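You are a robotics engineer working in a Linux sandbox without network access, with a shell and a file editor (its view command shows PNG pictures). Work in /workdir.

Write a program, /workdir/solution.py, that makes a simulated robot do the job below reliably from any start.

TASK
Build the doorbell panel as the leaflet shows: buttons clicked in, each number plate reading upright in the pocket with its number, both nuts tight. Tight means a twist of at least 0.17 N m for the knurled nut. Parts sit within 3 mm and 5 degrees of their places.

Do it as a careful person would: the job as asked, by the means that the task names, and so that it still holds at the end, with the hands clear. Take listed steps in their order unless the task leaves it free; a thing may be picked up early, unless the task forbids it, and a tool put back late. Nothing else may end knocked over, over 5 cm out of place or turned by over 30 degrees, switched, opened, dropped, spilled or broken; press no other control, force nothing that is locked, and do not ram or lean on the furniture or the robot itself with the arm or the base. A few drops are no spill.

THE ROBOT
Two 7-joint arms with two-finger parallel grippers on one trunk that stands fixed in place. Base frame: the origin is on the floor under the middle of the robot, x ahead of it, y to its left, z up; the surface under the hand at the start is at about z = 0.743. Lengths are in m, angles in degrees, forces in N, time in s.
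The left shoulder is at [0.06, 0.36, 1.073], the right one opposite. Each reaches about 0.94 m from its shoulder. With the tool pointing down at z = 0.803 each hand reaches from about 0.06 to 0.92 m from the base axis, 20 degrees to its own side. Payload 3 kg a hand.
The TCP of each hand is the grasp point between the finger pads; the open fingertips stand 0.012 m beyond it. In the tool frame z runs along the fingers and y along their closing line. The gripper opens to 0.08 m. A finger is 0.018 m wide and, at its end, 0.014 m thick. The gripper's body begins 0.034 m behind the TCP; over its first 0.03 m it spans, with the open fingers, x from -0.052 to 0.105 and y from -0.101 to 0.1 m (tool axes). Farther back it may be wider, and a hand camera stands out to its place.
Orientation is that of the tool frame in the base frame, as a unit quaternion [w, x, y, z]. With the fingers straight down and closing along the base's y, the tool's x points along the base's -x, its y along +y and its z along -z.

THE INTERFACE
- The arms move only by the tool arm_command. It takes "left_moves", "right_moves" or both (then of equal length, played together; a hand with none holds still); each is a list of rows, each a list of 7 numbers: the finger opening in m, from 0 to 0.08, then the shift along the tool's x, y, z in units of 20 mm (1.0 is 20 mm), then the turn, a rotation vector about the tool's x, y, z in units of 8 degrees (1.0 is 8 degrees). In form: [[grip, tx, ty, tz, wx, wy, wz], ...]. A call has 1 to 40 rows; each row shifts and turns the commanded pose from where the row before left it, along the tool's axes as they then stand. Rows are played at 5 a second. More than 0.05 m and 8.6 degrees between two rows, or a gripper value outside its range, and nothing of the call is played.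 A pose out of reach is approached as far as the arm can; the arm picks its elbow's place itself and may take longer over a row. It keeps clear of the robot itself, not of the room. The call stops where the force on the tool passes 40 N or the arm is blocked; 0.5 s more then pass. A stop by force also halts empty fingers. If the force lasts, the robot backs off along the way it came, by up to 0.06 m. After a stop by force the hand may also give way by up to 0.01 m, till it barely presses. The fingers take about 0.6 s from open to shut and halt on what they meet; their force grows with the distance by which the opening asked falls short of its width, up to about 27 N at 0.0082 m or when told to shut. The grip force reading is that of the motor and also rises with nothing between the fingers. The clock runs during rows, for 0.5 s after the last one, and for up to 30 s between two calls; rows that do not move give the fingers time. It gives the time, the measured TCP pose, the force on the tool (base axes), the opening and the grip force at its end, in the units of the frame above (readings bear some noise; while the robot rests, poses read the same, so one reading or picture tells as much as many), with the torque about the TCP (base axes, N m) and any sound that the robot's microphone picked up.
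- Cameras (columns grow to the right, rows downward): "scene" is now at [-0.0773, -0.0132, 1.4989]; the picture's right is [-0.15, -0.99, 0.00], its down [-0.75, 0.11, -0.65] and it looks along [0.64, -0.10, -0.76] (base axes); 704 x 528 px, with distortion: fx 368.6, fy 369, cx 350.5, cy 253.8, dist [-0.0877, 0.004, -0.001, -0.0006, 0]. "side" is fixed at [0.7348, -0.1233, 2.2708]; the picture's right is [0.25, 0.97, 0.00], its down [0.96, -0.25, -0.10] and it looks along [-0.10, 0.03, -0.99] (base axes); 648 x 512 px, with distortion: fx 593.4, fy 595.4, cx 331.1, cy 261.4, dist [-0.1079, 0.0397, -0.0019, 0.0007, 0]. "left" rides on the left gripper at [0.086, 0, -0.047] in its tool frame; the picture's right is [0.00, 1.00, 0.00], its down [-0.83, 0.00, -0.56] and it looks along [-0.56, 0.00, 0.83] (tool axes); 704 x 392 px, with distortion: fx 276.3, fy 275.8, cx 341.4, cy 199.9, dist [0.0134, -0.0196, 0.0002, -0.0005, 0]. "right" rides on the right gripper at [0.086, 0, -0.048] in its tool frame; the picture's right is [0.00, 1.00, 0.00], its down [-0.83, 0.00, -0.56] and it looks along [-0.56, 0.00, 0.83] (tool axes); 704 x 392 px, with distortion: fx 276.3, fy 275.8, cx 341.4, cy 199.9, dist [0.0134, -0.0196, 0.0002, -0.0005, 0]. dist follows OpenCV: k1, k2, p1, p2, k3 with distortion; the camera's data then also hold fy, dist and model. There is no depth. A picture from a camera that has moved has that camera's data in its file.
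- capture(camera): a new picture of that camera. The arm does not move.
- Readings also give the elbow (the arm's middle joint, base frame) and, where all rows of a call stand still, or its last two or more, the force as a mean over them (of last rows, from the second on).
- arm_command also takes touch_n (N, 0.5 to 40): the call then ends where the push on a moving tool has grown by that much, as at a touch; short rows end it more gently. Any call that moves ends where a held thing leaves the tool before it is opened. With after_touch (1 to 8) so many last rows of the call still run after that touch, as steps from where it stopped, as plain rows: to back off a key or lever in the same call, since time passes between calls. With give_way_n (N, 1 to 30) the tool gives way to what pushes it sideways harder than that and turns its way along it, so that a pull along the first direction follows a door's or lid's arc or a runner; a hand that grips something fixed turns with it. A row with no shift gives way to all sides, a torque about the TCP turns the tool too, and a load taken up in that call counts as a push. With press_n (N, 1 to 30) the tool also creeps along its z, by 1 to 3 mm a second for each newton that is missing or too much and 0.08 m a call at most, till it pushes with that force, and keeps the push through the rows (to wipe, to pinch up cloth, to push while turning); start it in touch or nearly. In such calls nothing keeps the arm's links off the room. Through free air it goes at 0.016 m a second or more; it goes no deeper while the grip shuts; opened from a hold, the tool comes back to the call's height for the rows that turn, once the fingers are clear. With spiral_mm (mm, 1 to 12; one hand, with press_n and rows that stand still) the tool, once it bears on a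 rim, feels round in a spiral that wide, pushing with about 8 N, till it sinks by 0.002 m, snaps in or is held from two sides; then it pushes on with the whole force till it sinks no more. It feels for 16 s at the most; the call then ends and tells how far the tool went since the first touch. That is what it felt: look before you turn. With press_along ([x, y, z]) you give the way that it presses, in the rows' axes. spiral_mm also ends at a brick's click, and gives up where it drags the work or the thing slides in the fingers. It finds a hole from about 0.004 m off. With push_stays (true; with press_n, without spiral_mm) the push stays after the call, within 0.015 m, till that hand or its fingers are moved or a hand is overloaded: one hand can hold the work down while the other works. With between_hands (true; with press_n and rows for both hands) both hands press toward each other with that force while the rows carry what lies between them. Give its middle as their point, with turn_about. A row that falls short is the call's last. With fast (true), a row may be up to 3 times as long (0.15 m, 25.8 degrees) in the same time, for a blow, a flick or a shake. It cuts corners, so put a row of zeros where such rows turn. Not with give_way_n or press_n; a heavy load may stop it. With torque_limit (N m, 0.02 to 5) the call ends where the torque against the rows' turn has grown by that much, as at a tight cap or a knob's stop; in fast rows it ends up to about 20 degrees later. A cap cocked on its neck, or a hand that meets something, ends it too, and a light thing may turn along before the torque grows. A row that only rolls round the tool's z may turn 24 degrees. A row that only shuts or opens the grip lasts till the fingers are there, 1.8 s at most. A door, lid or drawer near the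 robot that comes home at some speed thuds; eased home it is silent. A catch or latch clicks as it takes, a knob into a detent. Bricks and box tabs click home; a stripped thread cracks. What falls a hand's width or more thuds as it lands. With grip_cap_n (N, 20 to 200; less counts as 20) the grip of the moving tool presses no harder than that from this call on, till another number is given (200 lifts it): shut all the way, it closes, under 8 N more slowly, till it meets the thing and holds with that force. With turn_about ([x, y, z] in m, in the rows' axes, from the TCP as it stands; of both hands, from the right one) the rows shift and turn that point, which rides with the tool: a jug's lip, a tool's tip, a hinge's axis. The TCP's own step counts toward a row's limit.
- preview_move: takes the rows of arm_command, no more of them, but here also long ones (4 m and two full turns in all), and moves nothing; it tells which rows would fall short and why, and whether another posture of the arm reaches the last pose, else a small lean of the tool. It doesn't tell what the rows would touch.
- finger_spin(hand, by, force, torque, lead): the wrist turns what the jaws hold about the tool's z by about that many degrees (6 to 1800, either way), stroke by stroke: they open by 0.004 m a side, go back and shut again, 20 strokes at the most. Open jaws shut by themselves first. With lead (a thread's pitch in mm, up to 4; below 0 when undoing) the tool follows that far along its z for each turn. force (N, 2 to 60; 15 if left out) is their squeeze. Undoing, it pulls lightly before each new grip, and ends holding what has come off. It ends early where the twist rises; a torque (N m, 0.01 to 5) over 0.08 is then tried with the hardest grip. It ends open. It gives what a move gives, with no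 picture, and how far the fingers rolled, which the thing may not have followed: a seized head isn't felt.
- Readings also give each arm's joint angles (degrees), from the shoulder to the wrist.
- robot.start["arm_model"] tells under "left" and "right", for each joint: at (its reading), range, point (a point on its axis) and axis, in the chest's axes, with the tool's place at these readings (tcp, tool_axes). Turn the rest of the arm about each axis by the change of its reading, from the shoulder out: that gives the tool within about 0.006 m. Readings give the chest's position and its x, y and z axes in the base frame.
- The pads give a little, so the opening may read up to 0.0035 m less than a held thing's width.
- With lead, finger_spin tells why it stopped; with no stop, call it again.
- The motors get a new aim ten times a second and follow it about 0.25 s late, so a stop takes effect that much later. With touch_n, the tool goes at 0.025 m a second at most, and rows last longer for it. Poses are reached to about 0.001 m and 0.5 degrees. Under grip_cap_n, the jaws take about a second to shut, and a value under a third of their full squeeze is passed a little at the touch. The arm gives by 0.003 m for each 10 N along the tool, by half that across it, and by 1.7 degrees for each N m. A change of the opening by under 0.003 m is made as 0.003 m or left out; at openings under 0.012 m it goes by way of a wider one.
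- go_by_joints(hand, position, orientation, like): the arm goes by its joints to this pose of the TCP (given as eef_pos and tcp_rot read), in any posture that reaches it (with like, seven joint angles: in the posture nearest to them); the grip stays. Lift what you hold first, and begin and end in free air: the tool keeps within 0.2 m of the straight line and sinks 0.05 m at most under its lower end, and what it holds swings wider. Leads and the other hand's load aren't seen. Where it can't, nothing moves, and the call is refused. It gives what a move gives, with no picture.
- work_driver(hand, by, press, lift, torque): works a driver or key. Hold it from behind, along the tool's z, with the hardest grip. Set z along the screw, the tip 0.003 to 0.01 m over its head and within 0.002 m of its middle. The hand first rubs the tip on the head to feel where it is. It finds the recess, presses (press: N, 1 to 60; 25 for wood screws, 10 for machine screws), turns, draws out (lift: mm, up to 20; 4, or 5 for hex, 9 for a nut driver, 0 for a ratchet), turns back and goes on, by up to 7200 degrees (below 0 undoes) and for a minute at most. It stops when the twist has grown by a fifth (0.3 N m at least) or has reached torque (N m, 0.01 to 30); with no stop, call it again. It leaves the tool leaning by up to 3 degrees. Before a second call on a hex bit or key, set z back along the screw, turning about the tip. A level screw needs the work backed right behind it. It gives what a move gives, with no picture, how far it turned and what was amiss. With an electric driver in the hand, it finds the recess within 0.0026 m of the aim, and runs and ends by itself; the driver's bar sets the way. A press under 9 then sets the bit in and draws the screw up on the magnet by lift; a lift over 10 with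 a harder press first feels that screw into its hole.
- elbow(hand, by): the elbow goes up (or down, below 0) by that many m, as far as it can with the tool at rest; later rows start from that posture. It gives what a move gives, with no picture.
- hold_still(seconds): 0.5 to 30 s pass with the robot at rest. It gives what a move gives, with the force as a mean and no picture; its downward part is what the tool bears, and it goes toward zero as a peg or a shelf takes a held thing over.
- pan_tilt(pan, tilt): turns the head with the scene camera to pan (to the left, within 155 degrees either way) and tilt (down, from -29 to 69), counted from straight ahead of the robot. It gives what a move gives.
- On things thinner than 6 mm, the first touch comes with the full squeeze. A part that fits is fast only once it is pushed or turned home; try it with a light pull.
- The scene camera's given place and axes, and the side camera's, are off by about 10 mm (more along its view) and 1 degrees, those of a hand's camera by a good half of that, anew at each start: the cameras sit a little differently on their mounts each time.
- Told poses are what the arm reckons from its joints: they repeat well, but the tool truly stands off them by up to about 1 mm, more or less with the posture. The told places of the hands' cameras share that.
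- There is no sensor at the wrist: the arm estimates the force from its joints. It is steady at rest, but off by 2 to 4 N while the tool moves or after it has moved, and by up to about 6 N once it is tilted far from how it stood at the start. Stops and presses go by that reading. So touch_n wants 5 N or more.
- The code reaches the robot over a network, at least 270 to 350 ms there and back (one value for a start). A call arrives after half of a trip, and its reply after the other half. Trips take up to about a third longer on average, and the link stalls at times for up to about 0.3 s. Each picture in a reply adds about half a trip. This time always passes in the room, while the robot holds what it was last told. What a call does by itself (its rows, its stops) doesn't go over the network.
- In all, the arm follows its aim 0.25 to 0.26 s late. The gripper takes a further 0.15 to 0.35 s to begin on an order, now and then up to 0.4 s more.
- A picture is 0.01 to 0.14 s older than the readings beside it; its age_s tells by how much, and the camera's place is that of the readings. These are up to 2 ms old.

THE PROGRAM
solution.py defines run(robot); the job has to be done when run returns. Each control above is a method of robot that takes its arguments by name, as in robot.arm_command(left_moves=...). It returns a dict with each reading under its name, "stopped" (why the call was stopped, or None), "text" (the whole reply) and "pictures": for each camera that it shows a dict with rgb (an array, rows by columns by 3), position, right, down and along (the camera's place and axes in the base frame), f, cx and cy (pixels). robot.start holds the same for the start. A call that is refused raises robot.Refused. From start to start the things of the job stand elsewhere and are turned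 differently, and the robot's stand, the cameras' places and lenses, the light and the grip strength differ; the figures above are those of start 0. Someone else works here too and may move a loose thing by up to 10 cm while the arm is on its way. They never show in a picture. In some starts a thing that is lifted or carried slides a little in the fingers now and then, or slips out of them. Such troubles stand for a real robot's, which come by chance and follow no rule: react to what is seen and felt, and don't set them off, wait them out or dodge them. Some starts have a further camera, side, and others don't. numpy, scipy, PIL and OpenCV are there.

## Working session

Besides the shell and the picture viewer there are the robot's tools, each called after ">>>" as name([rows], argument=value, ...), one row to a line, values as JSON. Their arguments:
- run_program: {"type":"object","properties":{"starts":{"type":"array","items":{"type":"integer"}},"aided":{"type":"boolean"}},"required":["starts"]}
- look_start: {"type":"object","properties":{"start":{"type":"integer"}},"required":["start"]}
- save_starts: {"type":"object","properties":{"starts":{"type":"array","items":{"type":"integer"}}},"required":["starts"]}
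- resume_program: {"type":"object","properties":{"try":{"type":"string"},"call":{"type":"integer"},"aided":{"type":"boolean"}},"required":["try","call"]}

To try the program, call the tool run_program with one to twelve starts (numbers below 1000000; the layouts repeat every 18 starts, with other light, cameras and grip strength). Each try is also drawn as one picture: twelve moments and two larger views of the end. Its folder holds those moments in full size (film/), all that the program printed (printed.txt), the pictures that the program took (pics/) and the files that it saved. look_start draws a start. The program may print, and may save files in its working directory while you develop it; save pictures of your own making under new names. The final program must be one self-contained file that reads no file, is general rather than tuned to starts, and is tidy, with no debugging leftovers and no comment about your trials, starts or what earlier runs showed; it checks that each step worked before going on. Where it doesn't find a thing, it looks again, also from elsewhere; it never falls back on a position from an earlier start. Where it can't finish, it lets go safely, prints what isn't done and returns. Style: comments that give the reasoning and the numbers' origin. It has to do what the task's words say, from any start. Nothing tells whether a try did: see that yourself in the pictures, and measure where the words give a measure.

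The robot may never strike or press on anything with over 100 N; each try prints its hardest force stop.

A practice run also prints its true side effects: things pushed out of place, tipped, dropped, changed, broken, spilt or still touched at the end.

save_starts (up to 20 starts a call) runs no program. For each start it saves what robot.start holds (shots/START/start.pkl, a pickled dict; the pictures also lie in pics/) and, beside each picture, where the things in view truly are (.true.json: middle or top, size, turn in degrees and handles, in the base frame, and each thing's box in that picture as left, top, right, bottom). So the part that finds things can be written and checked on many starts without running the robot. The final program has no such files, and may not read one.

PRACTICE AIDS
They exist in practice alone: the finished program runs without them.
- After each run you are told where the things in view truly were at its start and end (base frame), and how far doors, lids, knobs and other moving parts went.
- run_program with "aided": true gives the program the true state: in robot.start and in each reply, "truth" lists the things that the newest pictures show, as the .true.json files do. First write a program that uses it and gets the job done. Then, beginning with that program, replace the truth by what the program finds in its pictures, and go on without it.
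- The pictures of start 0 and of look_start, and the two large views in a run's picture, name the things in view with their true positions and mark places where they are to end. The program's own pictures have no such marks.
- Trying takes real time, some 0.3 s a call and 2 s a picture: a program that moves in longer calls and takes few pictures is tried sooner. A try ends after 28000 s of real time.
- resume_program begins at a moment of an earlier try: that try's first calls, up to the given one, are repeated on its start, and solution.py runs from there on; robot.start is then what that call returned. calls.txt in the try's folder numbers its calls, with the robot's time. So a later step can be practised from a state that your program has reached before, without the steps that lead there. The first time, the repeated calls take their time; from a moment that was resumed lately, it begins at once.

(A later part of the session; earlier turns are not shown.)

```bash
cd /workdir && cat src/50_plan.py src/36_bench.py
```

```text
# ======================================================================================
# Choosing grasps, and places to set a part down
# ======================================================================================

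APPROACH = 28 * MM  # a grasp begins this far back along the fingers
RELEASE = 5 * MM  # the jaws open this much between the fitted parts; 3 mm is the least that they do
STAGE = np.array([0.03, -0.15])  # the free strip of mat before the panel, which both arms reach


class Move:
    """One carry: the arm, the tool's pose and opening for the grasp, and the part's pose if it ends in its seat."""

    def __init__(self, arm, grasp, opening, seat=None, cost=0.0):
        self.arm, self.grasp, self.opening, self.seat, self.cost = arm, grasp, opening, seat, cost
        self.direct = seat is not None


def squared(shape, held):
    """The part's pose in the tool frame once the pads have centred and squared it."""
    handle = held @ pose(shape.handle)
    if shape.round:
        line = unit(Y - held[1, 2] * held[:3, 2])
    else:
        axis = np.argmax(np.abs(held[1, :2]))
        line = held[:3, axis] * np.sign(held[1, axis])
    twist = unit(np.cross(line, Y)) * np.radians(angle_between(line, Y))
    return nudged(handle, np.r_[-handle[1, 3] * Y, twist]) @ pose(-shape.handle)


def hand_clearance(inventory, tools, openings, part):
    """How far the fingers keep from the ground, and the whole hand from all else but the part."""
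    body = inventory.clearance(placed(tools, HAND_SPHERES[:, :3]), part) - HAND_SPHERES[:, 3]
    shut = finger_points(0.0)
    fingers = placed(tools, shut + np.sign(shut[:, 1:2]) * Y * np.reshape(openings, (-1, 1, 1)) / 2)
    return (inventory.room.clearance(fingers).min(1),
            np.minimum(inventory.from_parts(fingers, part).min(1), body.min(1) - MM))


def grasps(inventory, part, final, leans, slide=0.0, skews=(0,)):
    """Tool poses, openings and costs of the grasps that touch nothing else.

    A final grasp is one with which the part goes into its place; the others may reach deeper.
    A lean about the closing line serves for righting a part, and lengthens the arm's reach.
    A slide takes the fingers off the part's middle, and a skew turns them away from its sides.
    """
    shape, frame = part.shape, part.frame
    if shape.round and part.tilt > 1:  # so that its level diameter is among the choices
        level = unit(np.cross(Z, frame[:3, 2]) + 1e-9 * frame[:3, 0])
        frame = pose(part.place, np.c_[level, np.cross(frame[:3, 2], level), frame[:3, 2]])
    sides = np.array(shape.sides[:1] if final else shape.sides, float)
    # Where a side slopes, the hand follows it wholly, by half or not at all.
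    side, around, lean, aside, skew, levelled, depth, spare = grid(
        np.arange(len(sides)), np.arange(0, 360, 15 if shape.round else 180),
        leans, np.unique([-slide, slide]), skews, [0] if part.level else [0, 0.5, 1],
        shape.depth + np.array([0, -3] if final else [3, 0, -3]) * MM, np.array([14, 7]) * MM)
    closing = rotated(frame, turn(Z, sides[side, 0] + around)[:, :3, 0])
    slope = np.degrees(np.arcsin(np.clip(closing[:, 2], -1, 1)))
    tools = (aim(placed(frame, [shape.handle])[0], np.degrees(np.arctan2(closing[:, 1], closing[:, 0])) + skew)
             @ shift(aside) @ turn(X, slope * (1 - levelled)) @ turn(Y, lean)
             @ shift(np.clip(lean / 7, -4, 4) * MM, 0, depth - TIP))  # the pads' lowest corner goes under the middle
    if shape in PLATES:  # fingertips that close level with the top of the flange jam on it, with up to 75 N
        corners = placed(inverse(frame) @ tools, [(x, 0, TIP) for x in (-FINGER_HALF_WIDTH, FINGER_HALF_WIDTH)])
        under = np.maximum(-corners[..., 2].min(1), 0)
        tools = pose(np.outer(under * (under < 4.5 * MM), frame[:3, 2])) @ tools
    extents = 2 * np.abs(rotated(frame, shape.hull) @ tools[:, :3, 1].T).max(0)
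    widths = np.where(skew == 0, sides[side, 1] * MM, extents)
    costs = (np.abs(slope * levelled) / 8 + np.abs(slope) / 30 + (depth.max() - depth) / (2.5 * MM)
             + (spare < spare.max()) * 0.6 + np.abs(lean) / 100 + 3 * np.abs(np.sin(np.radians(2 * skew))))

    keep = ((np.abs(slope) < 35) & (np.abs(slope * levelled) < 20) & ((levelled == 0) | (np.abs(slope) > 8))
            & (widths + spare < OPEN))
    tools, widths, openings, costs = tools[keep], widths[keep], (widths + spare)[keep], costs[keep]
    ground, others = np.min([hand_clearance(inventory, tools @ shift(z=-back), gaps, part) for back, gaps in
                             ((0, widths), (0, openings), (APPROACH / 2, openings))], 0)
    clear = (ground > 0.8 * MM) & (others > 1.5 * MM)
    return tools[clear], openings[clear], (costs + np.maximum(6 * MM - others, 0) / (3 * MM))[clear]


def reachable(arm, part, tools, openings, costs, extra_cost=None):
    """Yields those of the grasps that the arm can make, the best first: tool pose, opening, cost."""
    costs = costs + RANDOM.random(len(costs)) * max(part.troubles - 1, 0)  # so as not to fail the same way again
    for failed in part.failed_grasps if len(tools) else []:
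        costs[apart(failed, tools)[1] < 7] = np.inf
    costs = costs + np.abs(wrapped(heading(tools) - arm.easy_heading(part.place))) / 180
    if extra_cost and len(tools):
        costs = costs + extra_cost(tools)
    order = np.argsort(costs)[:np.isfinite(costs).sum()]
    for first in range(0, len(order), 100):
        chunk = order[first:first + 100]
        leeway = np.minimum(arm.leeway(tools[chunk]), arm.leeway(tools[chunk] @ shift(z=-APPROACH)))
        cramped = costs[chunk] + np.maximum(12 * MM - leeway, 0) / (12 * MM)
        for index in np.argsort(cramped):
            if leeway[index] > 3 * MM:
                yield tools[chunk[index]], openings[chunk[index]], cramped[index]


def seat_pose(arm, inventory, part, held, seat, shut=False):
    """The tool's pose with the part in its seat, or None. The fingers are around the part, or shut on top of it."""
    tools = seat @ turn(Z, np.arange(0, 360, 15) if part.shape.round else [0]) @ inverse(held)
    ground, others = hand_clearance(inventory, tools, 0 if shut else part.shape.sides[0][1] * MM + RELEASE - MM, part)
    costs = np.maximum(5 * MM - others, 0) / MM + np.abs(wrapped(heading(tools) - arm.easy_heading(seat[:3, 3]))) / 90
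    clear = (ground > 0.3 * MM) & (others > 0)
    return arm.first_fit(tools[clear], costs[clear], 3 * MM)


def direct_move(arm, inventory, part, seat, leans):
    """A move that takes the part straight to its seat, or None."""
    if part.tilt < 3:
        for grasp, opening, _ in itertools.islice(reachable(arm, part, *grasps(inventory, part, True, leans)), 16):
            held = inverse(grasp) @ part.frame
            goal = seat_pose(arm, inventory, part, held, seat)
            if goal is not None:
                return Move(arm, grasp, opening, goal @ held)
    return None


# The camera side of the hand clears the mat down to about -28 degrees, the other up to 43.
GRASP_LEANS = [-28, -25, -21, -15, -8, 0, 10, 20, 28, 34, 39, 43]
RELEASE_PITCHES = np.array([-27, -24, -21, -18, -12, -6, 0, 10, 20, 28, 34, 39])


def landing(shape, frames):
    """The tilt at which parts that are let go in these poses come to rest, and their fall to it."""
    falls = angle_between(rotated(frames, shape.rests[:, 2, :3]), Z)
    rest_tilts = angle_between(shape.rests[:, 2, :3], Z)
    if shape.round:
        falls = np.abs(angle_between(frames[..., :3, 2], Z)[..., None] - rest_tilts)
    else:  # a plate lies on either of two opposite sides alike
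        falls = np.minimum(falls, angle_between(rotated(frames @ turn(Z, 180), shape.rests[:, 2, :3]), Z))
    rest = np.where(falls[..., 0] < shape.self_righting, 0, np.argmin(falls + 360 * (rest_tilts < 1), -1))
    return rest_tilts[rest], np.take_along_axis(falls, rest[..., None], -1)[..., 0]


def landing_cost(shape, frames):
    tilt, fall = landing(shape, frames)
    return tilt / 12 + (fall / 16) ** 2 + 20 * (fall > 38)


def free_spots(inventory, part):
    """Places on the mat with room for the part and for the fingers around it."""
    spots = plane(MAT[0] + 0.045, MAT[1] - 0.045, 0.025, MAT_Z + 0.05).reshape(-1, 3)
    room = np.minimum(box_distance(spots, (*-PANEL_HALF, -1), (*PANEL_HALF, 1)),
                      inventory.from_parts(spots - 0.045 * Z, part, 0.2))
    needed = min(part.shape.radius + 0.035, 0.15)
    return spots[room >= min(needed, np.sort(room)[-6])]


def set_down_pose(arm, inventory, part, held):
    """The tool's pose for setting the held part on the mat, as nearly upright as may be, and its cost."""
    shape = part.shape
    outcomes = landing_cost(shape, aim((0, 0, 0), 0, RELEASE_PITCHES) @ held)
    spots = free_spots(inventory, part)
    spot, yaw, pitch = grid(np.arange(len(spots)), np.arange(-180, 180, 20),
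                            np.flatnonzero(outcomes < outcomes.min() + 9))
    tools = aim(spots[spot], yaw, RELEASE_PITCHES[pitch])
    askew = 0 if shape.round else angle_between((tools @ held)[:, :3, 0], X) / (40 if shape is FACE_PLATE else 300)
    awkward = length(spots[:, :2] - STAGE) / 0.12 + (2 * arm.strain(spots) + arm.other.strain(spots)) / 0.05
    costs = (outcomes[pitch] + awkward[spot] + askew
             + np.abs(wrapped(yaw - arm.easy_heading(spots[spot]))) / 300)
    order = np.argsort(costs)
    for first in range(0, min(len(order), 6000), 300):
        chunk = order[first:first + 300]
        frames = lowered(shape, tools[chunk] @ held)
        goals = frames @ inverse(held)
        ground, others = hand_clearance(inventory, goals, OPEN, part)
        good = (ground > 0.3 * MM) & (others > 3 * MM) & inside(placed(frames, shape.hull), MAT, 0.03).all(1)
        good &= (ground_height(placed(frames, shape.skin)) < 0).all(1)
        if good.any():
            good[good] = np.minimum(arm.leeway(goals[good]), arm.leeway(shift(z=0.05) @ goals[good]) / 4) > 3 * MM
        # One that will still lie tipped has to point where a leaning hand can get at its top.
        tipped_over = good & (landing(shape, frames)[0] > 0)
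        if tipped_over.any():
            tops = frames[tipped_over, :3, 2]
            again = aim(frames[tipped_over, :3, 3] + 12 * MM * Z, np.degrees(np.arctan2(-tops[:, 0], tops[:, 1])), 39)
            good[tipped_over] = (arm.leeway(again) > 3 * MM) & (hand_clearance(inventory, again, OPEN, part)[1] > 3 * MM)
        if good.any():
            return goals[good][0], costs[chunk][good][0]
    return None, np.inf


def staging_move(arm, inventory, part):
    """The best move that sets the part on the mat for another grasp, or None."""
    def best_landing(tools):
        frames = aim((0, 0, 0), 0, RELEASE_PITCHES[1:]) @ (inverse(tools) @ part.frame)[:, None]
        return landing_cost(part.shape, frames).min(1)

    # At the end of the arm's reach, or close to something else, an ever poorer grasp has to do.
    slides = [slide for slide in np.array([0, 3.5, 7.5, 14]) * MM if slide < 0.55 * part.shape.radius]
    squarely, anyhow = (GRASP_LEANS, [0]), ([-15, 0, 20], [-40, -20, 20, 40, 90])
    moves = []
    for (leans, skews), slide in itertools.product((squarely, anyhow), slides):
        options = reachable(arm, part, *grasps(inventory, part, False, leans, slide, skews), best_landing)
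        for grasp, opening, cost in itertools.islice(options, 4):
            goal, more = set_down_pose(arm, inventory, part, squared(part.shape, inverse(grasp) @ part.frame))
            if goal is not None:
                cost += more - best_landing(grasp[None])[0] + slide / MM
                moves.append(Move(arm, grasp, opening, cost=cost))
        if moves:
            return min(moves, key=lambda move: move.cost)
    return None
BLEND_IN = SPEAKER, NUT  # the one has the back panel's colour, the other the face plate's


class Part:
    def __init__(self, shape, frame):
        self.shape, self.frame = shape, frame
        self.held = None  # its pose in the frame of the tool that grasped it
        self.troubles = self.carries = 0
        self.failed_grasps = []  # where it lies now

    @property
    def place(self):
        return self.frame[:3, 3]

    @property
    def tilt(self):
        return angle_between(self.frame[:3, 2], Z)

    @property
    def level(self):
        """Whether it lies as it can on level ground."""
        return landing(self.shape, self.frame)[1] < 1

    @property
    def camouflaged(self):
        return self.shape in BLEND_IN and inside(self.place, [-PANEL_HALF, PANEL_HALF])

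    def distance(self, points):
        return self.shape.distance(placed(inverse(self.frame), points))


# The kit, the most distinct kinds first: what is found is blanked out for the kinds after it.
KIT = {FACE_PLATE: 1, **{plate: 1 for plate in PLATES}, SPEAKER: 1, BUTTON: 8, NUT: 2}
POSSIBLE_FIT, GOOD_FIT, SURE_FIT = 0.3, 0.45, 0.7


class Inventory:
    """Where the parts are: loose on the bench, or fitted to the panel."""

    def __init__(self, room):
        self.room, self.loose, self.fitted = room, [], []
        self.refuted = []  # finds that a closer look didn't bear out
        self.panel = np.eye(4)  # it lies loose on the mat, and a push from the side shifts it

    def move_panel(self, frame):
        for part in self.fitted:
            part.frame = frame @ inverse(self.panel) @ part.frame
        self.panel = frame

    def missing(self, shape):
        return KIT[shape] - sum(part.shape is shape for part in self.loose + self.fitted)

    def from_parts(self, points, skip=None, horizon=0.06):
        """Distance of each point from all parts but one, up to the horizon."""
        nearest = np.full(points.shape[:-1], horizon)
        for part in self.loose + self.fitted:
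            near = length(points - part.place) < part.shape.radius + horizon
            if part is not skip and near.any():
                nearest[near] = np.minimum(nearest[near], part.distance(points[near]))
        return nearest

    def clearance(self, points, skip=None):
        return np.minimum(self.room.clearance(points), self.from_parts(points, skip))

    def surface(self, points, skip=None):
        """The height of what a thing would lie on at each point: the ground or an upright part."""
        heights = ground_height(points)
        for part in self.loose + self.fitted:
            near = length(points[..., :2] - part.place[:2]) < part.shape.radius
            if part is not skip and part.tilt < 3 and near.any():
                tops = part.place[2] + part.shape.relief(placed(inverse(part.frame), points[near]))
                heights[near] = np.maximum(heights[near], tops)
        return heights

    def search(self, views, corners):
        """Looks between the corners for all parts that aren't accounted for."""
        raster = plane(np.maximum(corners[0], BENCH[0] + 8 * MM), np.minimum(corners[1], BENCH[1]), 3 * MM)
        raster[..., 2] = self.surface(raster) + 8 * MM
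        for view, part in itertools.product(views, self.loose + self.fitted):
            view.blank(part)
        for shape in filter(self.missing, KIT if views else []):
            places = [place for place in likely_places(shape, views, raster)
                      if self.clearance(place[None])[0] > 0 and best_views(views, place)]
            fits = []
            for place in places[:self.missing(shape) + 3]:
                frame = locate(shape, place, best_views(views, place), self.surface)
                doubt = sum(part.shape is shape and part.distance(frame[None, :3, 3])[0] < 10 * MM for part in self.refuted)
                fits.append((quality(shape, frame, best_views(views, place)) - 0.2 * doubt, Part(shape, frame)))
                if sum(goodness > SURE_FIT for goodness, _ in fits) == KIT[shape]:
                    break
            for goodness, part in sorted(fits, key=lambda fit: -fit[0]):
                part.quality = goodness #dev
                log('  find', shape.name, (part.place * 1000).round(), 'tilt %.0f q %.2f' % (part.tilt, goodness), 'need', self.missing(shape), 'free', self.clearance(part.place[None])[0] > 3 * MM) #dev
                free = self.room.clearance(part.place) > 0 and self.from_parts(part.place[None]) > 3 * MM
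                if goodness > POSSIBLE_FIT and self.missing(shape) and free:
                    self.loose.append(part)
                    for view in views:
                        view.blank(part)

    def update_around(self, target, views):
        """Forgets the neighbours of a part that are gone, and looks for newcomers."""
        for part in list(self.loose):
            if part is not target and length(part.place - target.place) < 0.1 + part.shape.radius:
                matching, shown = colour_match(part.shape, part.frame[None], views[-2:])
                if (shown > 0.5 and matching < -0.15 * shown) or target.distance(part.place[None]) < 0:
                    log('gone', part.shape.name, part.place, matching, shown) #dev
                    self.loose.remove(part)
        if any(map(self.missing, KIT)):
            self.search(views, [target.place[:2] - 0.1, target.place[:2] + 0.1])
```

```bash
cd /workdir && cat dev/lib.py dev/seg.sh dev/logger.py dev/build.py dev/ed.py
```

```text
"""Loads the sources for offline work."""
import glob, pickle, json, os, sys, time
for _f in sorted(glob.glob('/workdir/src/*.py')): exec(compile(open(_f).read(), _f, 'exec'))
np.set_printoptions(precision=3, suppress=True, linewidth=200)
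VERBOSE = [False]
def log(*a):
    if VERBOSE[0]: print(*a)
def keep(*a): pass
def chaos(*a): pass
def read_log(run):
    f = open(f'/workdir/runs/{run}/log.pkl', 'rb'); out = []
    while True:
        try: out.append(pickle.load(f))
        except EOFError: return out
def decoded(o):
    if isinstance(o, dict) and o.get('pictures'):
        o = dict(o); o['pictures'] = {n: dict(p, rgb=cv2.imdecode(np.frombuffer(p['rgb'], np.uint8), 1)) if isinstance(p['rgb'], bytes) else p for n, p in o['pictures'].items()}
    return o
def save(n, im): cv2.imwrite(f'/workdir/tmp/{n}.png', np.clip(im, 0, 255).astype(np.uint8)[:, :, ::-1] if im.ndim == 3 else im)
def tile(ims, cols):
    h = max(i.shape[0] for i in ims); w = max(i.shape[1] for i in ims)
    ims = [cv2.copyMakeBorder(np.ascontiguousarray(i), 0, h - i.shape[0], 0, w - i.shape[1], 0) for i in ims]
    while len(ims) % cols: ims.append(np.zeros_like(ims[0]))
    return np.vstack([np.hstack(ims[i:i + cols]) for i in range(0, len(ims), cols)])
def label(im, t, y=12):
    im = np.ascontiguousarray(im); cv2.putText(im, t, (3, y), 0, 0.42, (0, 0, 0), 3); cv2.putText(im, t, (3, y), 0, 0.42, (255, 255, 0), 1); return im
class Refused(Exception): pass
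class DryRobot:
    """Follows rows exactly; for checking plans without the simulator."""
    Refused = Refused
    def __init__(s, start):
        s.start = pickle.load(open(f'/workdir/shots/{start}/start.pkl', 'rb')); s.state = {k: v for k, v in s.start.items() if k != 'pictures'}
        s.kin = {n: Kinematics(s.start, n) for n in ('left', 'right')}; s.t = 0
    def arm_command(s, **k):
        n = 'left' if 'left_moves' in k else 'right'; st = s.state = dict(s.state)
        T = pose(st[n + '_eef_pos'], Rotation.from_quat(np.roll(st[n + '_tcp_rot'], -1)).as_matrix())
        path = []
        for r in np.array(k[n + '_moves']):
            assert length(r[1:4]) <= 2.5 and length(r[4:]) * 8 <= 8.6, r
            T = T @ pose(r[1:4] * .02, Rotation.from_rotvec(np.radians(r[4:] * 8)).as_matrix()); s.t += .2; path.append(T)
        s.t += .8; s.calls = getattr(s, 'calls', 0) + 1
        st[n + '_eef_pos'] = T[:3, 3]; st[n + '_tcp_rot'] = np.roll(Rotation.from_matrix(T[:3, :3]).as_quat(), 1); st[n + '_joint angles'] = s.kin[n].follow(np.array(st[n + '_joint angles']), np.array(path))[0][-1]
        return st
    def go_by_joints(s, hand, position, orientation, like):
        s.state = dict(s.state); s.state[hand + '_joint angles'] = np.array(like); s.t += 1.5; s.postures = getattr(s, 'postures', 0) + 1; return s.state
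GATHER = ['010_start0'] + [f'011_start{s}' for s in (1, 2, 3, 4, 6, 7, 8, 9, 10, 11, 14, 16)] + ['009_start13']
def load_views(run, base=None):
    L = read_log(run); st = last = L[0][2]; views = []
    if base: st = pickle.load(open(f'/workdir/runs/{base}/log.pkl', 'rb'))[2]
    for i, (n, k, o) in enumerate(L):
        if n == 'capture' and k['camera'] in ('left', 'right'):
            s = k['camera']; v = View(decoded(o)['pictures'][s]); v.side = s; v.index = i
            v.joints = np.array(last[s + '_joint angles']); v.gap = last[s + '_finger_gap']
            t0 = pose(st[s + '_eef_pos'], Rotation.from_quat(np.roll(st[s + '_tcp_rot'], -1)).as_matrix())
            v.told_tool = v.told @ inverse(inverse(t0) @ View(st['pictures'][s]).told)
            v.read_tool = pose(last[s + '_eef_pos'], Rotation.from_quat(np.roll(last[s + '_tcp_rot'], -1)).as_matrix())
            views.append(v)
        if isinstance(o, dict) and 'left_eef_pos' in o: last = o
    return st, views
def gathered(run):
    st, views = load_views(run); d = pickle.load(open(f'/workdir/runs/{run}/prep.pkl', 'rb'))
    for v, (c, t, k) in zip(views, d['cams']): v.camera, v.tool, v.calib = c, t, k
    for side in ('left', 'right'):
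        vs = [v for v in views if v.side == side]
        if vs:
            c = colour_cast(vs[:10])
            for v in vs: v.cast = c
    return views, d['truth']
def later_views(run, base):
    st, views = load_views(run, base); d = pickle.load(open(f'/workdir/runs/{base}/prep.pkl', 'rb'))
    casts = {v.side: v.cast for v in gathered(base)[0]}
    for v in views:
        c = Calibration(d['cal'][v.side][0]); c.values = d['cal'][v.side][1]; c.apply(v); v.cast = casts[v.side]
    return views, d['truth']
def crop(v, p, half, size=300, draw=None):
    """A virtual camera turned toward p, showing +-half metres."""
    p = np.array(p, float); z = unit(p - v.eye); x = unit(np.cross(z, v.camera[:3, 1])); y = np.cross(z, x)
    g = np.linspace(-half, half, size); P = p + g[None, :, None] * x + g[:, None, None] * y
    im = np.ascontiguousarray(sample(v.rgb, v.project(P), cv2.INTER_CUBIC))
    for pts, col in (draw or []):
        r = pts - v.eye; r = r * (length(p - v.eye) / (r @ z))[:, None]
        for a, b in zip((r @ x / half + 1) * (size - 1) / 2, (r @ y / half + 1) * (size - 1) / 2): cv2.circle(im, (int(a * 8), int(b * 8)), 5, col, -1, cv2.LINE_AA, 3)
    return im

PAL = np.array([(60,60,90),(110,120,110),(255,255,160),(255,255,255),(190,190,190),(0,0,0),(255,0,0),(255,140,0),(200,180,0),(0,200,0),(0,200,200),(0,0,255),(150,0,220),(255,130,200)], np.uint8)

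def culprit(arm, joints, reached=None):
    if reached is not None and not reached.all(): return 'unreached at %d/%d %s' % (np.argmin(reached), len(reached), joints[np.argmin(reached)].round())
    c, r = arm.spheres(joints); o, sz = arm.other.spheres(arm.other.read('joint angles')); large = sz > .02
    opts = {'other': (length(c[:, :, None] - o[large]) - sz[large] - .06).min(2) - r, 'room': arm.room.clearance(c) - r + 1e-6}
    for i, (lo, hi) in enumerate(FURNITURE): opts['box%d' % i] = box_distance(c, lo, hi) - r
    k = min(opts, key=lambda k: opts[k].min()); i, j = np.unravel_index(np.argmin(opts[k]), opts[k].shape)
    return '%s %.3f row %d/%d sphere %d at %s' % (k, opts[k].min(), i, len(joints), j, c[i, j].round(2))

def kept(run, tags=None):
    """The records of keep(), with their views rebuilt."""
    L = [e for e in read_log(run) if not isinstance(e[2], str)]; f = open(f'/workdir/runs/{run}/keep.pkl', 'rb'); out = []; SH = {s.name: s for s in KIT}
    P = {a['side']: a['panel'] for a in pickle.load(open(glob.glob(f'/workdir/runs/{run}/state_*.pkl')[0], 'rb'))['arms']}
    while True:
        try: r = pickle.load(f)
        except EOFError: return out
        if tags and r['tag'] not in tags: continue
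        vs = []
        for d in r['views']:
            n, k, o = L[d['n']]; v = View(decoded(o)['pictures'][k['camera']]); v.side = k['camera']; v.truth = o.get('truth')
            v.camera, v.tool, v.gap, v.cast, v.n = d['camera'], d['tool'], d['gap'], d['cast'], d['n']; v.panel = P[v.side]; vs.append(v)
        out.append(dict(r, views=vs, shape=SH[r['name']], run=run))
def outline(shape, frame, v):
    return placed(frame, shape.visible_edges(placed(inverse(frame), v.eye[None])[0])[0])
def inventory_at(run, step):
    st = pickle.load(open(f'/workdir/runs/{run}/state_{step}.pkl', 'rb')); SH = {s.name: s for s in KIT}
    room = Room(); room.leaflet = st['leaflet']; inv = Inventory(room)
    inv.loose, inv.fitted = ([Part(SH[n], f) for n, f, _ in st[k]] for k in ('loose', 'fitted')); return inv
def job_at(run, step):
    """A dry job in the state of a checkpoint."""
    S = pickle.load(open(f'/workdir/runs/{run}/state_{step}.pkl', 'rb')); r = DryRobot(0); r.start = S['start'] or pickle.load(open(f'/workdir/runs/{run}/log.pkl', 'rb'))[2]
    r.kin = {n: Kinematics(r.start, n) for n in ('left', 'right')}; job = Job(r); job.inventory = inventory_at(run, step); job.room = job.inventory.room; job.room.margin = .015
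    arms = [Arm(r, a['side'], job.room, a['panel']) for a in S['arms']]; arms[0].other, arms[1].other = arms[1], arms[0]
    for arm, a in zip(arms, S['arms']): arm.rest, arm.ready, arm.reading, arm.commanded = a['rest'], a['ready'], a['reading'], a['commanded']
    job.arms = [a for a in arms if a.ready]; return job
#!/bin/bash
# seg.sh run from to [width]: a stretch of a trace, shortened
awk -v a=$2 -v b=$3 '/^\[/{n=substr($1,2)+0} n>=a && n<=b' /workdir/runs/$1/trace.txt | sed -E "s/arm_command//; s/'[a-z]*_moves': //; s/ +/ /g; s/; the commanded pose (is now the measured one|now lies.*got)//; s/the force on the tool changed by as much as was asked/touch/; s/ \((left|right) hand\)//; s/'hand': //" | ( [ -z "$Q" ] && sed -E "s/q \[[^]]*\]//" || cat ) | cut -c1-${4:-200}


# ---------------- development harness ----------------
import pickle as _pickle, time as _time, traceback as _tb, sys as _sys
class Logged:
    def __init__(s, robot):
        s._r = robot; s.start = robot.start; s.Refused = robot.Refused; s.n = 0; s.t = 0
        s._f = open('log.pkl', 'wb'); _pickle.dump(('start', {}, robot.start), s._f); s._f.flush()
    def __getattr__(s, name):
        def f(**k):
            try:
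                o = getattr(s._r, name)(**k)
            except s._r.Refused as e:
                _pickle.dump((name, k, 'REFUSED ' + str(e)), s._f); s._f.flush(); log('REFUSED', name, e); raise
            s.n += 1; s.t = o.get('time_s', s.t)
            c = dict(o)
            if c.get('pictures'):
                c['pictures'] = {n: dict(p, rgb=cv2.imencode('.png', np.asarray(p['rgb'], np.uint8))[1].tobytes()) for n, p in o['pictures'].items()}
            _pickle.dump((name, k, c), s._f); s._f.flush()
            if name not in ('capture', 'preview_move'):
                side = k.get('hand') or ('left' if 'left_moves' in k else 'right')
                opts = {a: (len(b) if a.endswith('moves') else b) for a, b in k.items() if a not in ('position', 'orientation', 'like')}
                if side + '_eef_pos' in o:
                    log('   ', name, opts, o[side + '_eef_pos'], 'F', o[side + '_force'], 'gap', o[side + '_finger_gap'], o[side + '_grasp_force'], 'q', np.round(o[side + '_joint angles']).astype(int).tolist(), '|', {a: str(b)[:150] for a, b in o.items() if a not in s.start and 'mean force' not in a and 'joints allow' not in a and a != 'stops so far'} or '')
            return o
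        return f
_LOG = None; _ROBOT = None
def log(*a):
    global _LOG
    if _LOG is None: _LOG = open('trace.txt', 'w')
    with np.printoptions(precision=4, suppress=True, linewidth=200):
        _LOG.write('[%d %.0fs] ' % (_ROBOT.n, _ROBOT.t) + ' '.join(map(str, a)) + '\n'); _LOG.flush()
_inner_run = run
def run(robot):
    global _ROBOT
    _ROBOT = Logged(robot); t0 = _time.time(); c0 = _time.process_time()
    try:
        _inner_run(_ROBOT)
    except Exception:
        log(_tb.format_exc()); print(_tb.format_exc()[-600:])
    print('real %.0f cpu %.0f sim %.0f calls %d' % (_time.time() - t0, _time.process_time() - c0, _ROBOT.t, _ROBOT.n))
def keep(tag, part, views, held=None):
    with open('keep.pkl', 'ab') as f:
        _pickle.dump(dict(tag=tag, n=_ROBOT.n, name=part.shape.name, frame=part.frame, held=held,
                          views=[dict(n=v.n, camera=v.camera, tool=v.tool, gap=v.gap, cast=v.cast) for v in views]), f)
_look = Arm.look
def _numbered_look(arm):
    v = _look(arm); v.n = _ROBOT.n; return v
Arm.look = _numbered_look
def checkpoint(job, done):
    parts = lambda ps: [(p.shape.name, p.frame, p.troubles) for p in ps]
    arms = [job.arms[0], job.arms[0].other]
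    state = dict(done=done, n=_ROBOT.n, loose=parts(job.inventory.loose), fitted=parts(job.inventory.fitted), leaflet=job.room.leaflet, panel=job.inventory.panel, pusher=job.pusher and job.pusher.side,
                 start=job.first_start if hasattr(job, 'first_start') else None,
                 arms=[dict(side=a.side, seed=a.calibration.seed, values=a.calibration.values, panel=a.panel, cast=a.calibration.cast, rest=a.rest, ready=a.ready, grip=a.grip, reading=a.reading, commanded=a.commanded) for a in arms])
    for a in state['arms']: a['reading'] = {k: v for k, v in a['reading'].items() if k != 'pictures'}
    _pickle.dump(state, open('state_%d.pkl' % done, 'wb')); log('=== STEP', done, STEPS[done][0].name if done < len(STEPS) else 'end')
def resume(job):
    """With /workdir/tmp/resume.txt ('run step') and a robot time above zero, restores that checkpoint."""
    if _ROBOT.start.get('time_s', 1) == 0: return None
    folder, done = open('/workdir/tmp/resume.txt').read().split()
    state = _pickle.load(open('/workdir/runs/%s/state_%s.pkl' % (folder, done), 'rb'))
    job.first_start = _ROBOT.start = state['start'] or _pickle.load(open('/workdir/runs/%s/log.pkl' % folder, 'rb'))[2]
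    shapes = {s.name: s for s in KIT}; arms = []
    for a in state['arms']:
        arm = Arm(_ROBOT, a['side'], job.room, a['seed']); c = arm.calibration; c.values, c.panel, c.cast = a['values'], a['panel'], a['cast']
        arm.rest, arm.ready, arm.grip, arm.reading, arm.commanded = a['rest'], a['ready'], a['grip'], a['reading'], a['commanded']; arms.append(arm)
    arms[0].other, arms[1].other = arms[1], arms[0]; job.arms = [a for a in arms if a.ready]
    job.room.leaflet, job.room.margin = state['leaflet'], 15 * MM
    job.inventory.loose, job.inventory.fitted = ([Part(shapes[n], f) for n, f, _ in state[k]] for k in ('loose', 'fitted'))
    job.inventory.panel = state.get('panel', np.eye(4)); job.pusher = {a.side: a for a in arms}.get(state.get('pusher', arms[0].side))
    return state['done']
import os as _os, json as _json
_CHAOS = _json.load(open('/workdir/tmp/chaos.json')) if _os.path.exists('/workdir/tmp/chaos.json') else {}
_DICE = np.random.default_rng(int(''.join(c for c in _os.getcwd() if c.isdigit()) or 0)); _TESTED = set()
def chaos(job, arm, move):
    """Practice only: lets go of a part over the panel, to test the recovery."""
    part = arm.part; kind = part.shape.name.split()[0]; step = len(job.inventory.fitted), part.shape.name
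    if step in _TESTED or not move.direct: return
    _TESTED.add(step)
    if _DICE.random() >= _CHAOS.get(kind, 0): return
    spot = np.r_[_DICE.uniform(-1, 1, 2) * (0.13, 0.075), 0]
    if kind == 'button' and arm.side == 'left' and _DICE.random() < 0.3: spot += [p for p in job.inventory.loose if p.shape is FACE_PLATE][0].place * [1, 1, 0]
    if kind == 'face': spot = part.place * [1, 1, 0] * _DICE.uniform(*_CHAOS.get('share', (0.1, 0.9)))
    goal = pose(spot - part.place * [1, 1, 0]) @ arm.aimed; goal = shift(z=CRUISE - arm.lowest(goal)) @ goal
    try: arm.travel(goal)
    except Trouble: 
        if arm.part: return
        raise
    log('CHAOS', part.shape.name, spot); arm.part = None; arm.set_grip(arm.read("finger_gap") + 8 * MM)
    raise Trouble(f"the {part.shape.name} was let go")
if _CHAOS:
    _fit = Job.fit
    def _going_on(job, shape, seat):
        if shape is PLATES[3] and _DICE.random() < _CHAOS.get('pop', 0): log('CHAOS pop'); job.arms[0].sounds.append('pop')
        try: _fit(job, shape, seat)
        except Trouble as t:
            log('CHAOS gave up', t); print('gave up', t)
            if shape is FACE_PLATE: raise
    Job.fit = _going_on
    STEPS = STEPS[:_CHAOS.get('steps', 20)]
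def final_look(job):
    if job.arms and not any(a.part for a in job.arms):
        arm = job.arms[0]; views = [job.look_at(arm, (0, 0, 0), 0.2, 0, p, r) for p, r in ((15, 0), (-15, 0))]
        keep('final', Part(FACE_PLATE, np.eye(4)), list(filter(None, views)))
def culprit(arm, joints, reached=None):
    if reached is not None and not reached.all(): return 'unreached at %d/%d %s' % (np.argmin(reached), len(reached), joints[np.argmin(reached)].round())
    c, r = arm.spheres(joints); o, sz = arm.other.spheres(arm.other.read('joint angles')); large = sz > .02
    opts = {'other': (length(c[:, :, None] - o[large]) - sz[large] - .06).min(2) - r, 'room': arm.room.clearance(c) - r + 1e-6}
    for i, (lo, hi) in enumerate(FURNITURE): opts['box%d' % i] = box_distance(c, lo, hi) - r
    k = min(opts, key=lambda k: opts[k].min()); i, j = np.unravel_index(np.argmin(opts[k]), opts[k].shape)
    return '%s %.3f row %d/%d sphere %d at %s' % (k, opts[k].min(), i, len(joints), j, c[i, j].round(2))
"""build.py [main.py] [--final]: concatenates src into solution.py. Lines ending in '#dev' are dropped from the final file."""
import sys, glob
final = '--final' in sys.argv
mains = [a for a in sys.argv[1:] if not a.startswith('--')]
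text = ''.join(open(f).read().rstrip('\n') + '\n\n\n' for f in sorted(glob.glob('/workdir/src/*.py')) + mains)
if final:
    text = ''.join(l for l in text.splitlines(True) if not l.rstrip().endswith('#dev')).rstrip('\n') + '\n'
else:
    text += open('/workdir/dev/logger.py').read()
compile(text, 'solution.py', 'exec')
open('/workdir/solution.py', 'w').write(text)
print(len(text.splitlines()), 'lines')
"""Small editing helpers: F(path) opens, rep(a,b) replaces, cut(a,b,new) replaces from a up to b."""
import atexit
_cur=[None,None]
def _flush():
    if _cur[0]: open(_cur[0],'w').write(_cur[1])
atexit.register(_flush)
def F(p):
    import glob
    _flush(); p=(glob.glob('/workdir/src/'+p+'*') or ['/workdir/'+p])[0]; _cur[:]=[p,open(p).read()]
def rep(a,b,n=1):
    assert _cur[1].count(a)==n,(a,_cur[1].count(a)); _cur[1]=_cur[1].replace(a,b)
def cut(a,b,new):
    s=_cur[1]; i=s.index(a); j=s.index(b,i) if b else len(s); _cur[1]=s[:i]+new+s[j:]
```

```bash
cd /workdir && dev/seg.sh 035_start230 740 900 170 | grep -v "^\[[0-9]* [0-9]*s\] *{" | head -90
```

```text
[740 1592s] top 8 [-0.1861 0.2391 3.7012] None
[744 1672s] finger_spin {'left', 'by': 1800, 'lead': 1.0, 'torque': 0.27} [0.5418, 0.2577, 0.7952] F [-0.4, 1.8, -0.6] gap 0.0372 0.1  | {'fingers rolled': '973.0', 'stro
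[744 1672s] spun [ 0.1155 -1.4196 14.5019]
[749 1685s] top 8 [ 0.2758 -0.1185 1.1014] None
[754 1694s] TWIST stopped in row 3: the torque grew by the amount asked -6.331768524705701
[756 1696s] STANDS True -21.108398508717016
[758 1699s] === STEP 19 nut
[762 1711s] inspect nut 2 [ 2.8 164.7 -28.4] tilt 43 q 0.33 [(0.5, 180), (0.54, 43), (0.52, 90), (0.52, 47)]
[764 1716s] inspect nut 3 [ -1.2 166.5 -28.4] tilt 43 q 0.33 [(0.48, 90), (0.46, 43), (0.53, 43), (0.48, 0), (0.41, 43), (0.46, 46)]
[766 1724s] inspect nut 4 [ 2.2 165.2 -26.8] tilt 90 q 0.48 [(0.7, 90), (0.55, 43), (0.49, 90), (0.54, 90), (0.5, 0), (0.64, 90)]
[766 1724s] PLAN nut left None
[766 1724s] TROUBLE there is no way to grasp the nut
[770 1738s] inspect nut 2 [ -0.5 167.8 -28.5] tilt 43 q 0.38 [(0.53, 0), (0.61, 43), (0.52, 90), (0.54, 49)]
[772 1744s] inspect nut 3 [ 2.4 165.2 -26.6] tilt 90 q 0.54 [(0.77, 90), (0.49, 0), (0.52, 90), (0.52, 90), (0.47, 43), (0.7, 92)]
[774 1750s] inspect nut 4 [ -0.1 168.7 -31.1] tilt 0 q 0.34 [(0.56, 0), (0.51, 43), (0.51, 43), (0.51, 43), (0.53, 90), (0.47, 11)]
[774 1750s] TROUBLE the nut isn't where it was
[780 1761s] find nut [-195. 202. -28.] tilt 43 q 0.41 need 1 free False
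[780 1761s] find nut [ 3. 166. -27.] tilt 90 q 0.32 need 1 free True
[780 1761s] find nut [-115. -89. 12.] tilt 117 q -0.14 need 0 free True
[780 1761s] find nut [160. 1. -18.] tilt 90 q -0.25 need 0 free True
[784 1776s] inspect nut 2 [ 0.3 169.9 -26.7] tilt 90 q 0.39 [(0.52, 180), (0.58, 90), (0.47, 0), (0.57, 94)]
[786 1782s] inspect nut 3 [ 2. 165.4 -26.8] tilt 90 q 0.44 [(0.65, 90), (0.48, 43), (0.42, 43), (0.46, 180), (0.46, 90), (0.58, 89)]
[788 1788s] inspect nut 4 [ 2.1 165.4 -26.9] tilt 90 q 0.47 [(0.51, 43), (0.51, 43), (0.69, 90), (0.53, 90), (0.54, 90), (0.64, 90)]
[788 1788s] PLAN nut left None
[788 1788s] TROUBLE there is no way to grasp the nut
[792 1804s] inspect nut 2 [ 2.5 164.9 -28.4] tilt 43 q 0.37 [(0.62, 43), (0.59, 43), (0.52, 90), (0.52, 45)]
[794 1810s] inspect nut 3 [ 0.5 169.2 -26.7] tilt 90 q 0.35 [(0.53, 43), (0.54, 90), (0.53, 43), (0.53, 0), (0.42, 180), (0.49, 97)]
[796 1817s] inspect nut 4 [ 2.1 165.2 -26.9] tilt 90 q 0.48 [(0.57, 43), (0.71, 90), (0.54, 90), (0.51, 0), (0.52, 90), (0.64, 90)]
[796 1817s] PLAN nut left None
[796 1817s] TROUBLE there is no way to grasp the nut
[800 1832s] inspect nut 2 [ -2. 167.7 -28.4] tilt 43 q 0.36 [(0.59, 43), (0.55, 43), (0.57, 0), (0.49, 38)]
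[802 1837s] inspect nut 3 [ -1.7 168.4 -28.4] tilt 43 q 0.33 [(0.51, 43), (0.49, 0), (0.51, 90), (0.55, 43), (0.48, 90), (0.51, 54)]
[804 1844s] inspect nut 4 [ 2.3 165. -26.7] tilt 90 q 0.54 [(0.55, 43), (0.55, 0), (0.58, 90), (0.79, 90), (0.56, 43), (0.72, 92)]
[804 1844s] PLAN nut left None
[804 1844s] TROUBLE there is no way to grasp the nut
[808 1861s] inspect nut 2 [ 3.6 164.8 -28.4] tilt 43 q 0.31 [(0.52, 43), (0.5, 43), (0.51, 0), (0.51, 45)]
[810 1867s] inspect nut 3 [ -1.5 165.3 -26.7] tilt 90 q 0.35 [(0.47, 180), (0.49, 43), (0.52, 90), (0.46, 43), (0.51, 0), (0.46, 85)]
[812 1873s] inspect nut 4 [ 2.1 165.3 -26.9] tilt 90 q 0.47 [(0.68, 90), (0.54, 90), (0.51, 43), (0.54, 0), (0.46, 43), (0.61, 90)]
[812 1873s] PLAN nut left None
[812 1873s] TROUBLE there is no way to grasp the nut
[816 1889s] inspect nut 2 [ 3.2 165.2 -28.4] tilt 43 q 0.36 [(0.58, 43), (0.5, 180), (0.53, 43), (0.52, 41)]
[818 1895s] inspect nut 3 [ 2. 165.3 -26.8] tilt 90 q 0.42 [(0.47, 90), (0.63, 90), (0.45, 90), (0.47, 90), (0.46, 43), (0.6, 90)]
[820 1902s] inspect nut 4 [ -2.2 167.8 -27. ] tilt 90 q 0.43 [(0.63, 90), (0.53, 0), (0.5, 43), (0.47, 43), (0.54, 90), (0.56, 89)]
[820 1902s] TROUBLE the nut isn't where it was
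[826 1912s] find nut [-195. 204. -31.] tilt 0 q 0.37 need 1 free False
[826 1912s] find nut [161. 10. -22.] tilt 0 q 0.15 need 1 free True
[826 1912s] find nut [-132. -79. -19.] tilt 71 q 0.13 need 1 free False
[826 1912s] find nut [ 3. 165. -27.] tilt 90 q 0.11 need 1 free True
[833 1927s] find nut [-190. 204. -31.] tilt 0 q 0.39 need 1 free False
[833 1927s] find nut [-65. -80. -18.] tilt 100 q 0.30 need 1 free False
[833 1927s] find nut [-197. 240. -28.] tilt 43 q 0.30 need 0 free False
[833 1927s] find nut [-198. 306. -31.] tilt 0 q 0.25 need 0 free False
[838 1954s] inspect nut 2 [-61.3 -75.6 12.5] tilt 112 q 0.00 [(0.45, 112), (0.17, 75), (0.09, 106), (0.45, 112)]
[838 1954s] TROUBLE the nut isn't where it was
[844 1964s] find nut [ 84. -218. -19.] tilt 43 q 0.06 need 1 free True
[844 1964s] find nut [175. 123. -16.] tilt 130 q 0.05 need 1 free True
[844 1964s] find nut [ 144. -215. -16.] tilt 39 q 0.01 need 1 free True
[844 1964s] find nut [ 59. -217. -20.] tilt 18 q -0.02 need 1 free True
[850 1975s] find nut [-245. -216. -20.] tilt 14 q 0.04 need 1 free True
[850 1975s] find nut [-315. -217. -20.] tilt 18 q 0.04 need 1 free True
[850 1975s] find nut [-247. -207. -31.] tilt 180 q -0.04 need 1 free False
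[850 1975s] find nut [-126. -212. -28.] tilt 43 q -0.06 need 1 free False
[870 2010s] RING nut 10 [(0.25, [-63.0, 22.0, 20.0], 20), (0.24, [-65.0, 24.0, 19.0], 20), (0.18, [127.0, 5.0, 12.0], 68)]
[876 2038s] find nut [-191. 203. -31.] tilt 0 q 0.37 need 1 free False
[876 2038s] find nut [-196. 287. -31.] tilt 0 q 0.25 need 1 free False
[876 2038s] find nut [ -2. 168. -27.] tilt 90 q 0.00 need 1 free True
[876 2038s] find nut [-399. 117. -19.] tilt 148 q -0.09 need 1 free True
[884 2056s] find nut [ 256. -235. -27.] tilt 90 q 0.29 need 1 free True
[884 2056s] find nut [-70. 124. -21.] tilt 55 q 0.07 need 1 free True
[884 2056s] find nut [ 343. -217. -20.] tilt 20 q 0.05 need 1 free True
[884 2056s] find nut [-289. -216. -20.] tilt 33 q -0.02 need 1 free True
[892 2076s] find nut [-199. 202. -28.] tilt 43 q 0.43 need 1 free True
[892 2076s] find nut [ -2. 168. -28.] tilt 89 q 0.19 need 0 free True
[892 2076s] find nut [-327. 132. -18.] tilt 151 q 0.05 need 0 free True
[892 2076s] find nut [177. 156. -28.] tilt 43 q -0.04 need 0 free True
[896 2090s] inspect nut 2 [-194.2 203.9 -31.1] tilt 0 q 0.40 [(0.83, 43), (0.75, 180), (0.86, 0), (0.83, 4)]
[898 2096s] go_by_joints {'left'} [0.7638, 0.4057, 0.854] F [-1.2, 1.3, 1.4] gap 0.0801 0.1  | 
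[899 2097s] go_by_joints {'left'} [0.7642, 0.4059, 0.8536] F [-1.3, 0.7, 1.3] gap 0.0801 0.0  | 
[900 2098s] go_by_joints {'left'} [0.764, 0.4063, 0.8537] F [-1.3, 1.1, 0.3] gap 0.0801 0.2  | 
```

```bash
cd /workdir && dev/seg.sh 035_start245 485 620 170 | grep -v "^\[[0-9]* [0-9]*s\] *{" | head -70
```

```text
[487 1010s] inserted plate 1 short -0.6 [-0.3395 -0.4353]
[492 1018s] top 6 [-0.142 0.6339 0.5617] None
[493 1020s] === STEP 10 plate 2
[498 1030s] inspect plate 2 2 [229.8 -35.2 -22.3] tilt 0 q 0.87 [(1.32, 0), (1.32, 0), (0.91, 180), (1.26, 1)]
[498 1030s] legibility -0.6045415812285084
[498 1030s] PLAN plate 2 right ('direct', 93, 0, np.float64(0.0325))
[500 1035s] last look edge 0.86 colour 0.61
[501 1038s] at grasp [-0.0564 0.4954 0.4548] 8
[504 1045s] CHAOS plate 2 [-0.0389 0.062 0. ]
[505 1046s] TROUBLE the plate 2 was let go
[513 1064s] find plate 2 [-34. 143. -20.] tilt 51 q 0.73 need 1 free True
[517 1077s] inspect plate 2 2 [-33.5 143.9 -21.5] tilt 49 q 0.83 [(1.17, 49), (1.18, 49), (1.02, 49), (1.18, 49)]
[519 1083s] inspect plate 2 3 [-33.4 143.9 -21.5] tilt 49 q 0.83 [(1.18, 49), (1.17, 49), (1.18, 49), (1.17, 49), (0.92, 151), (1.18, 49)]
[521 1092s] inspect plate 2 4 [-33.3 143.6 -21.3] tilt 49 q 0.83 [(1.16, 50), (1.17, 50), (1.18, 49), (1.18, 49), (0.88, 159), (1.18, 49)]
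[521 1092s] legibility -0.6301036970334057
[521 1092s] PLAN plate 2 right None
[521 1092s] TROUBLE there is no way to grasp the plate 2
[525 1108s] inspect plate 2 2 [-33.4 143.9 -21.8] tilt 49 q 0.82 [(1.15, 49), (1.16, 49), (1.16, 48), (1.16, 49)]
[527 1115s] inspect plate 2 3 [-33.3 143.6 -21.5] tilt 49 q 0.81 [(1.13, 50), (1.13, 50), (1.13, 50), (1.12, 52), (1.15, 49), (1.13, 50)]
[529 1123s] inspect plate 2 4 [-33.3 143.6 -21.4] tilt 49 q 0.82 [(1.16, 49), (1.16, 49), (1.17, 49), (1.16, 49), (1.14, 51), (1.16, 49)]
[529 1123s] legibility 0.6271428346638886
[529 1123s] PLAN plate 2 right None
[529 1123s] TROUBLE there is no way to grasp the plate 2
[533 1138s] inspect plate 2 2 [-33.5 143.8 -21.3] tilt 49 q 0.82 [(1.18, 49), (1.17, 49), (1.17, 48), (1.17, 49)]
[535 1144s] inspect plate 2 3 [-33.3 143.6 -20.9] tilt 49 q 0.81 [(1.14, 49), (1.13, 49), (1.01, 59), (1.04, 55), (1.14, 49), (1.14, 49)]
[537 1153s] inspect plate 2 4 [-33.1 143.7 -20.8] tilt 48 q 0.81 [(1.16, 49), (1.16, 49), (1.16, 49), (1.14, 51), (1.16, 48), (1.16, 49)]
[537 1153s] legibility 0.5939005230667908
[537 1153s] PLAN plate 2 right None
[537 1153s] TROUBLE there is no way to grasp the plate 2
[541 1170s] inspect plate 2 2 [-33.4 143.9 -21.4] tilt 49 q 0.83 [(1.15, 49), (1.18, 49), (1.14, 49), (1.18, 49)]
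[543 1177s] inspect plate 2 3 [-33.5 144. -21.5] tilt 49 q 0.83 [(1.14, 49), (1.17, 49), (1.13, 51), (1.17, 49), (1.15, 49), (1.17, 49)]
[545 1185s] inspect plate 2 4 [-33.5 143.7 -21.2] tilt 49 q 0.83 [(1.18, 49), (1.15, 49), (1.03, 46), (1.16, 49), (1.18, 49), (1.18, 49)]
[545 1185s] legibility 0.69125614448675
[545 1185s] PLAN plate 2 right None
[545 1185s] TROUBLE there is no way to grasp the plate 2
[549 1202s] inspect plate 2 2 [-33.3 143.8 -21.5] tilt 49 q 0.83 [(1.17, 49), (1.18, 49), (1.18, 49), (1.18, 49)]
[551 1209s] inspect plate 2 3 [-33.4 143.8 -21.4] tilt 50 q 0.82 [(1.15, 50), (1.15, 50), (1.15, 50), (1.16, 50), (1.0, 54), (1.16, 50)]
[553 1218s] inspect plate 2 4 [-33.4 143.8 -21.3] tilt 49 q 0.83 [(1.18, 50), (1.17, 50), (1.18, 50), (1.18, 49), (1.09, 54), (1.18, 50)]
[553 1218s] legibility 0.6269426255178234
[553 1218s] PLAN plate 2 right None
[553 1218s] TROUBLE there is no way to grasp the plate 2
[557 1233s] inspect plate 2 2 [-33.3 143.9 -21.5] tilt 49 q 0.82 [(1.17, 49), (1.16, 49), (1.16, 49), (1.17, 49)]
[559 1239s] inspect plate 2 3 [-33.4 143.9 -21.5] tilt 49 q 0.81 [(1.13, 49), (1.15, 49), (1.13, 49), (1.0, 56), (0.81, 165), (1.15, 49)]
[561 1248s] inspect plate 2 4 [-33.4 143.6 -21.3] tilt 49 q 0.82 [(1.17, 49), (1.16, 50), (1.16, 49), (1.07, 46), (1.15, 48), (1.17, 49)]
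[561 1248s] legibility -0.5963958469631793
[561 1248s] PLAN plate 2 right None
[561 1248s] TROUBLE there is no way to grasp the plate 2
[565 1266s] inspect plate 2 2 [-33.4 143.9 -21.8] tilt 49 q 0.82 [(1.18, 49), (1.17, 49), (1.06, 46), (1.18, 49)]
[567 1272s] inspect plate 2 3 [-33.4 144. -21.7] tilt 49 q 0.83 [(1.18, 49), (1.17, 49), (1.16, 49), (1.16, 49), (1.17, 49), (1.18, 49)]
[569 1281s] inspect plate 2 4 [-33.3 143.7 -21.4] tilt 49 q 0.82 [(1.18, 49), (1.17, 49), (1.18, 49), (1.18, 49), (1.05, 52), (1.17, 49)]
[569 1281s] legibility 0.6285755405495866
[569 1281s] PLAN plate 2 right None
[569 1281s] TROUBLE there is no way to grasp the plate 2
[573 1297s] inspect plate 2 2 [-33.3 143.5 -21. ] tilt 49 q 0.82 [(1.17, 49), (1.16, 49), (1.17, 49), (1.17, 49)]
[575 1304s] inspect plate 2 3 [-33.4 143.5 -21. ] tilt 50 q 0.82 [(1.15, 50), (1.15, 50), (1.15, 50), (1.15, 49), (1.02, 50), (1.15, 50)]
[577 1313s] inspect plate 2 4 [-33.3 143.6 -21.3] tilt 48 q 0.84 [(1.17, 49), (1.18, 49), (1.18, 49), (1.17, 49), (1.19, 48), (1.18, 49)]
[577 1313s] legibility 0.6089302944913886
[577 1313s] PLAN plate 2 right None
[577 1313s] TROUBLE there is no way to grasp the plate 2
[577 1313s] CHAOS gave up there is no way to grasp the plate 2
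[577 1313s] === STEP 11 plate 3
[581 1324s] inspect plate 3 2 [319.2 104.6 -22.2] tilt 0 q 0.91 [(1.36, 0), (1.38, 0), (1.17, 0), (1.32, 2)]
[581 1324s] legibility 0.5372361498215532
[581 1324s] PLAN plate 3 right ('direct', 156, 0, np.float64(0.0325))
[583 1332s] last look edge 0.81 colour 0.68
[584 1335s] at grasp [ 0.7178 0.2462 -0.0026] 8
[589 1347s] inserted plate 3 short 0.3 [0.268 0.2081]
[594 1356s] top 6 [-0.6975 0.1071 0.2251] None
[595 1358s] === STEP 12 plate 4
[599 1366s] inspect plate 4 2 [386.1 -98.6 -21.9] tilt 0 q 0.77 [(1.19, 0), (1.17, 0), (0.76, 100), (1.15, 2)]
```

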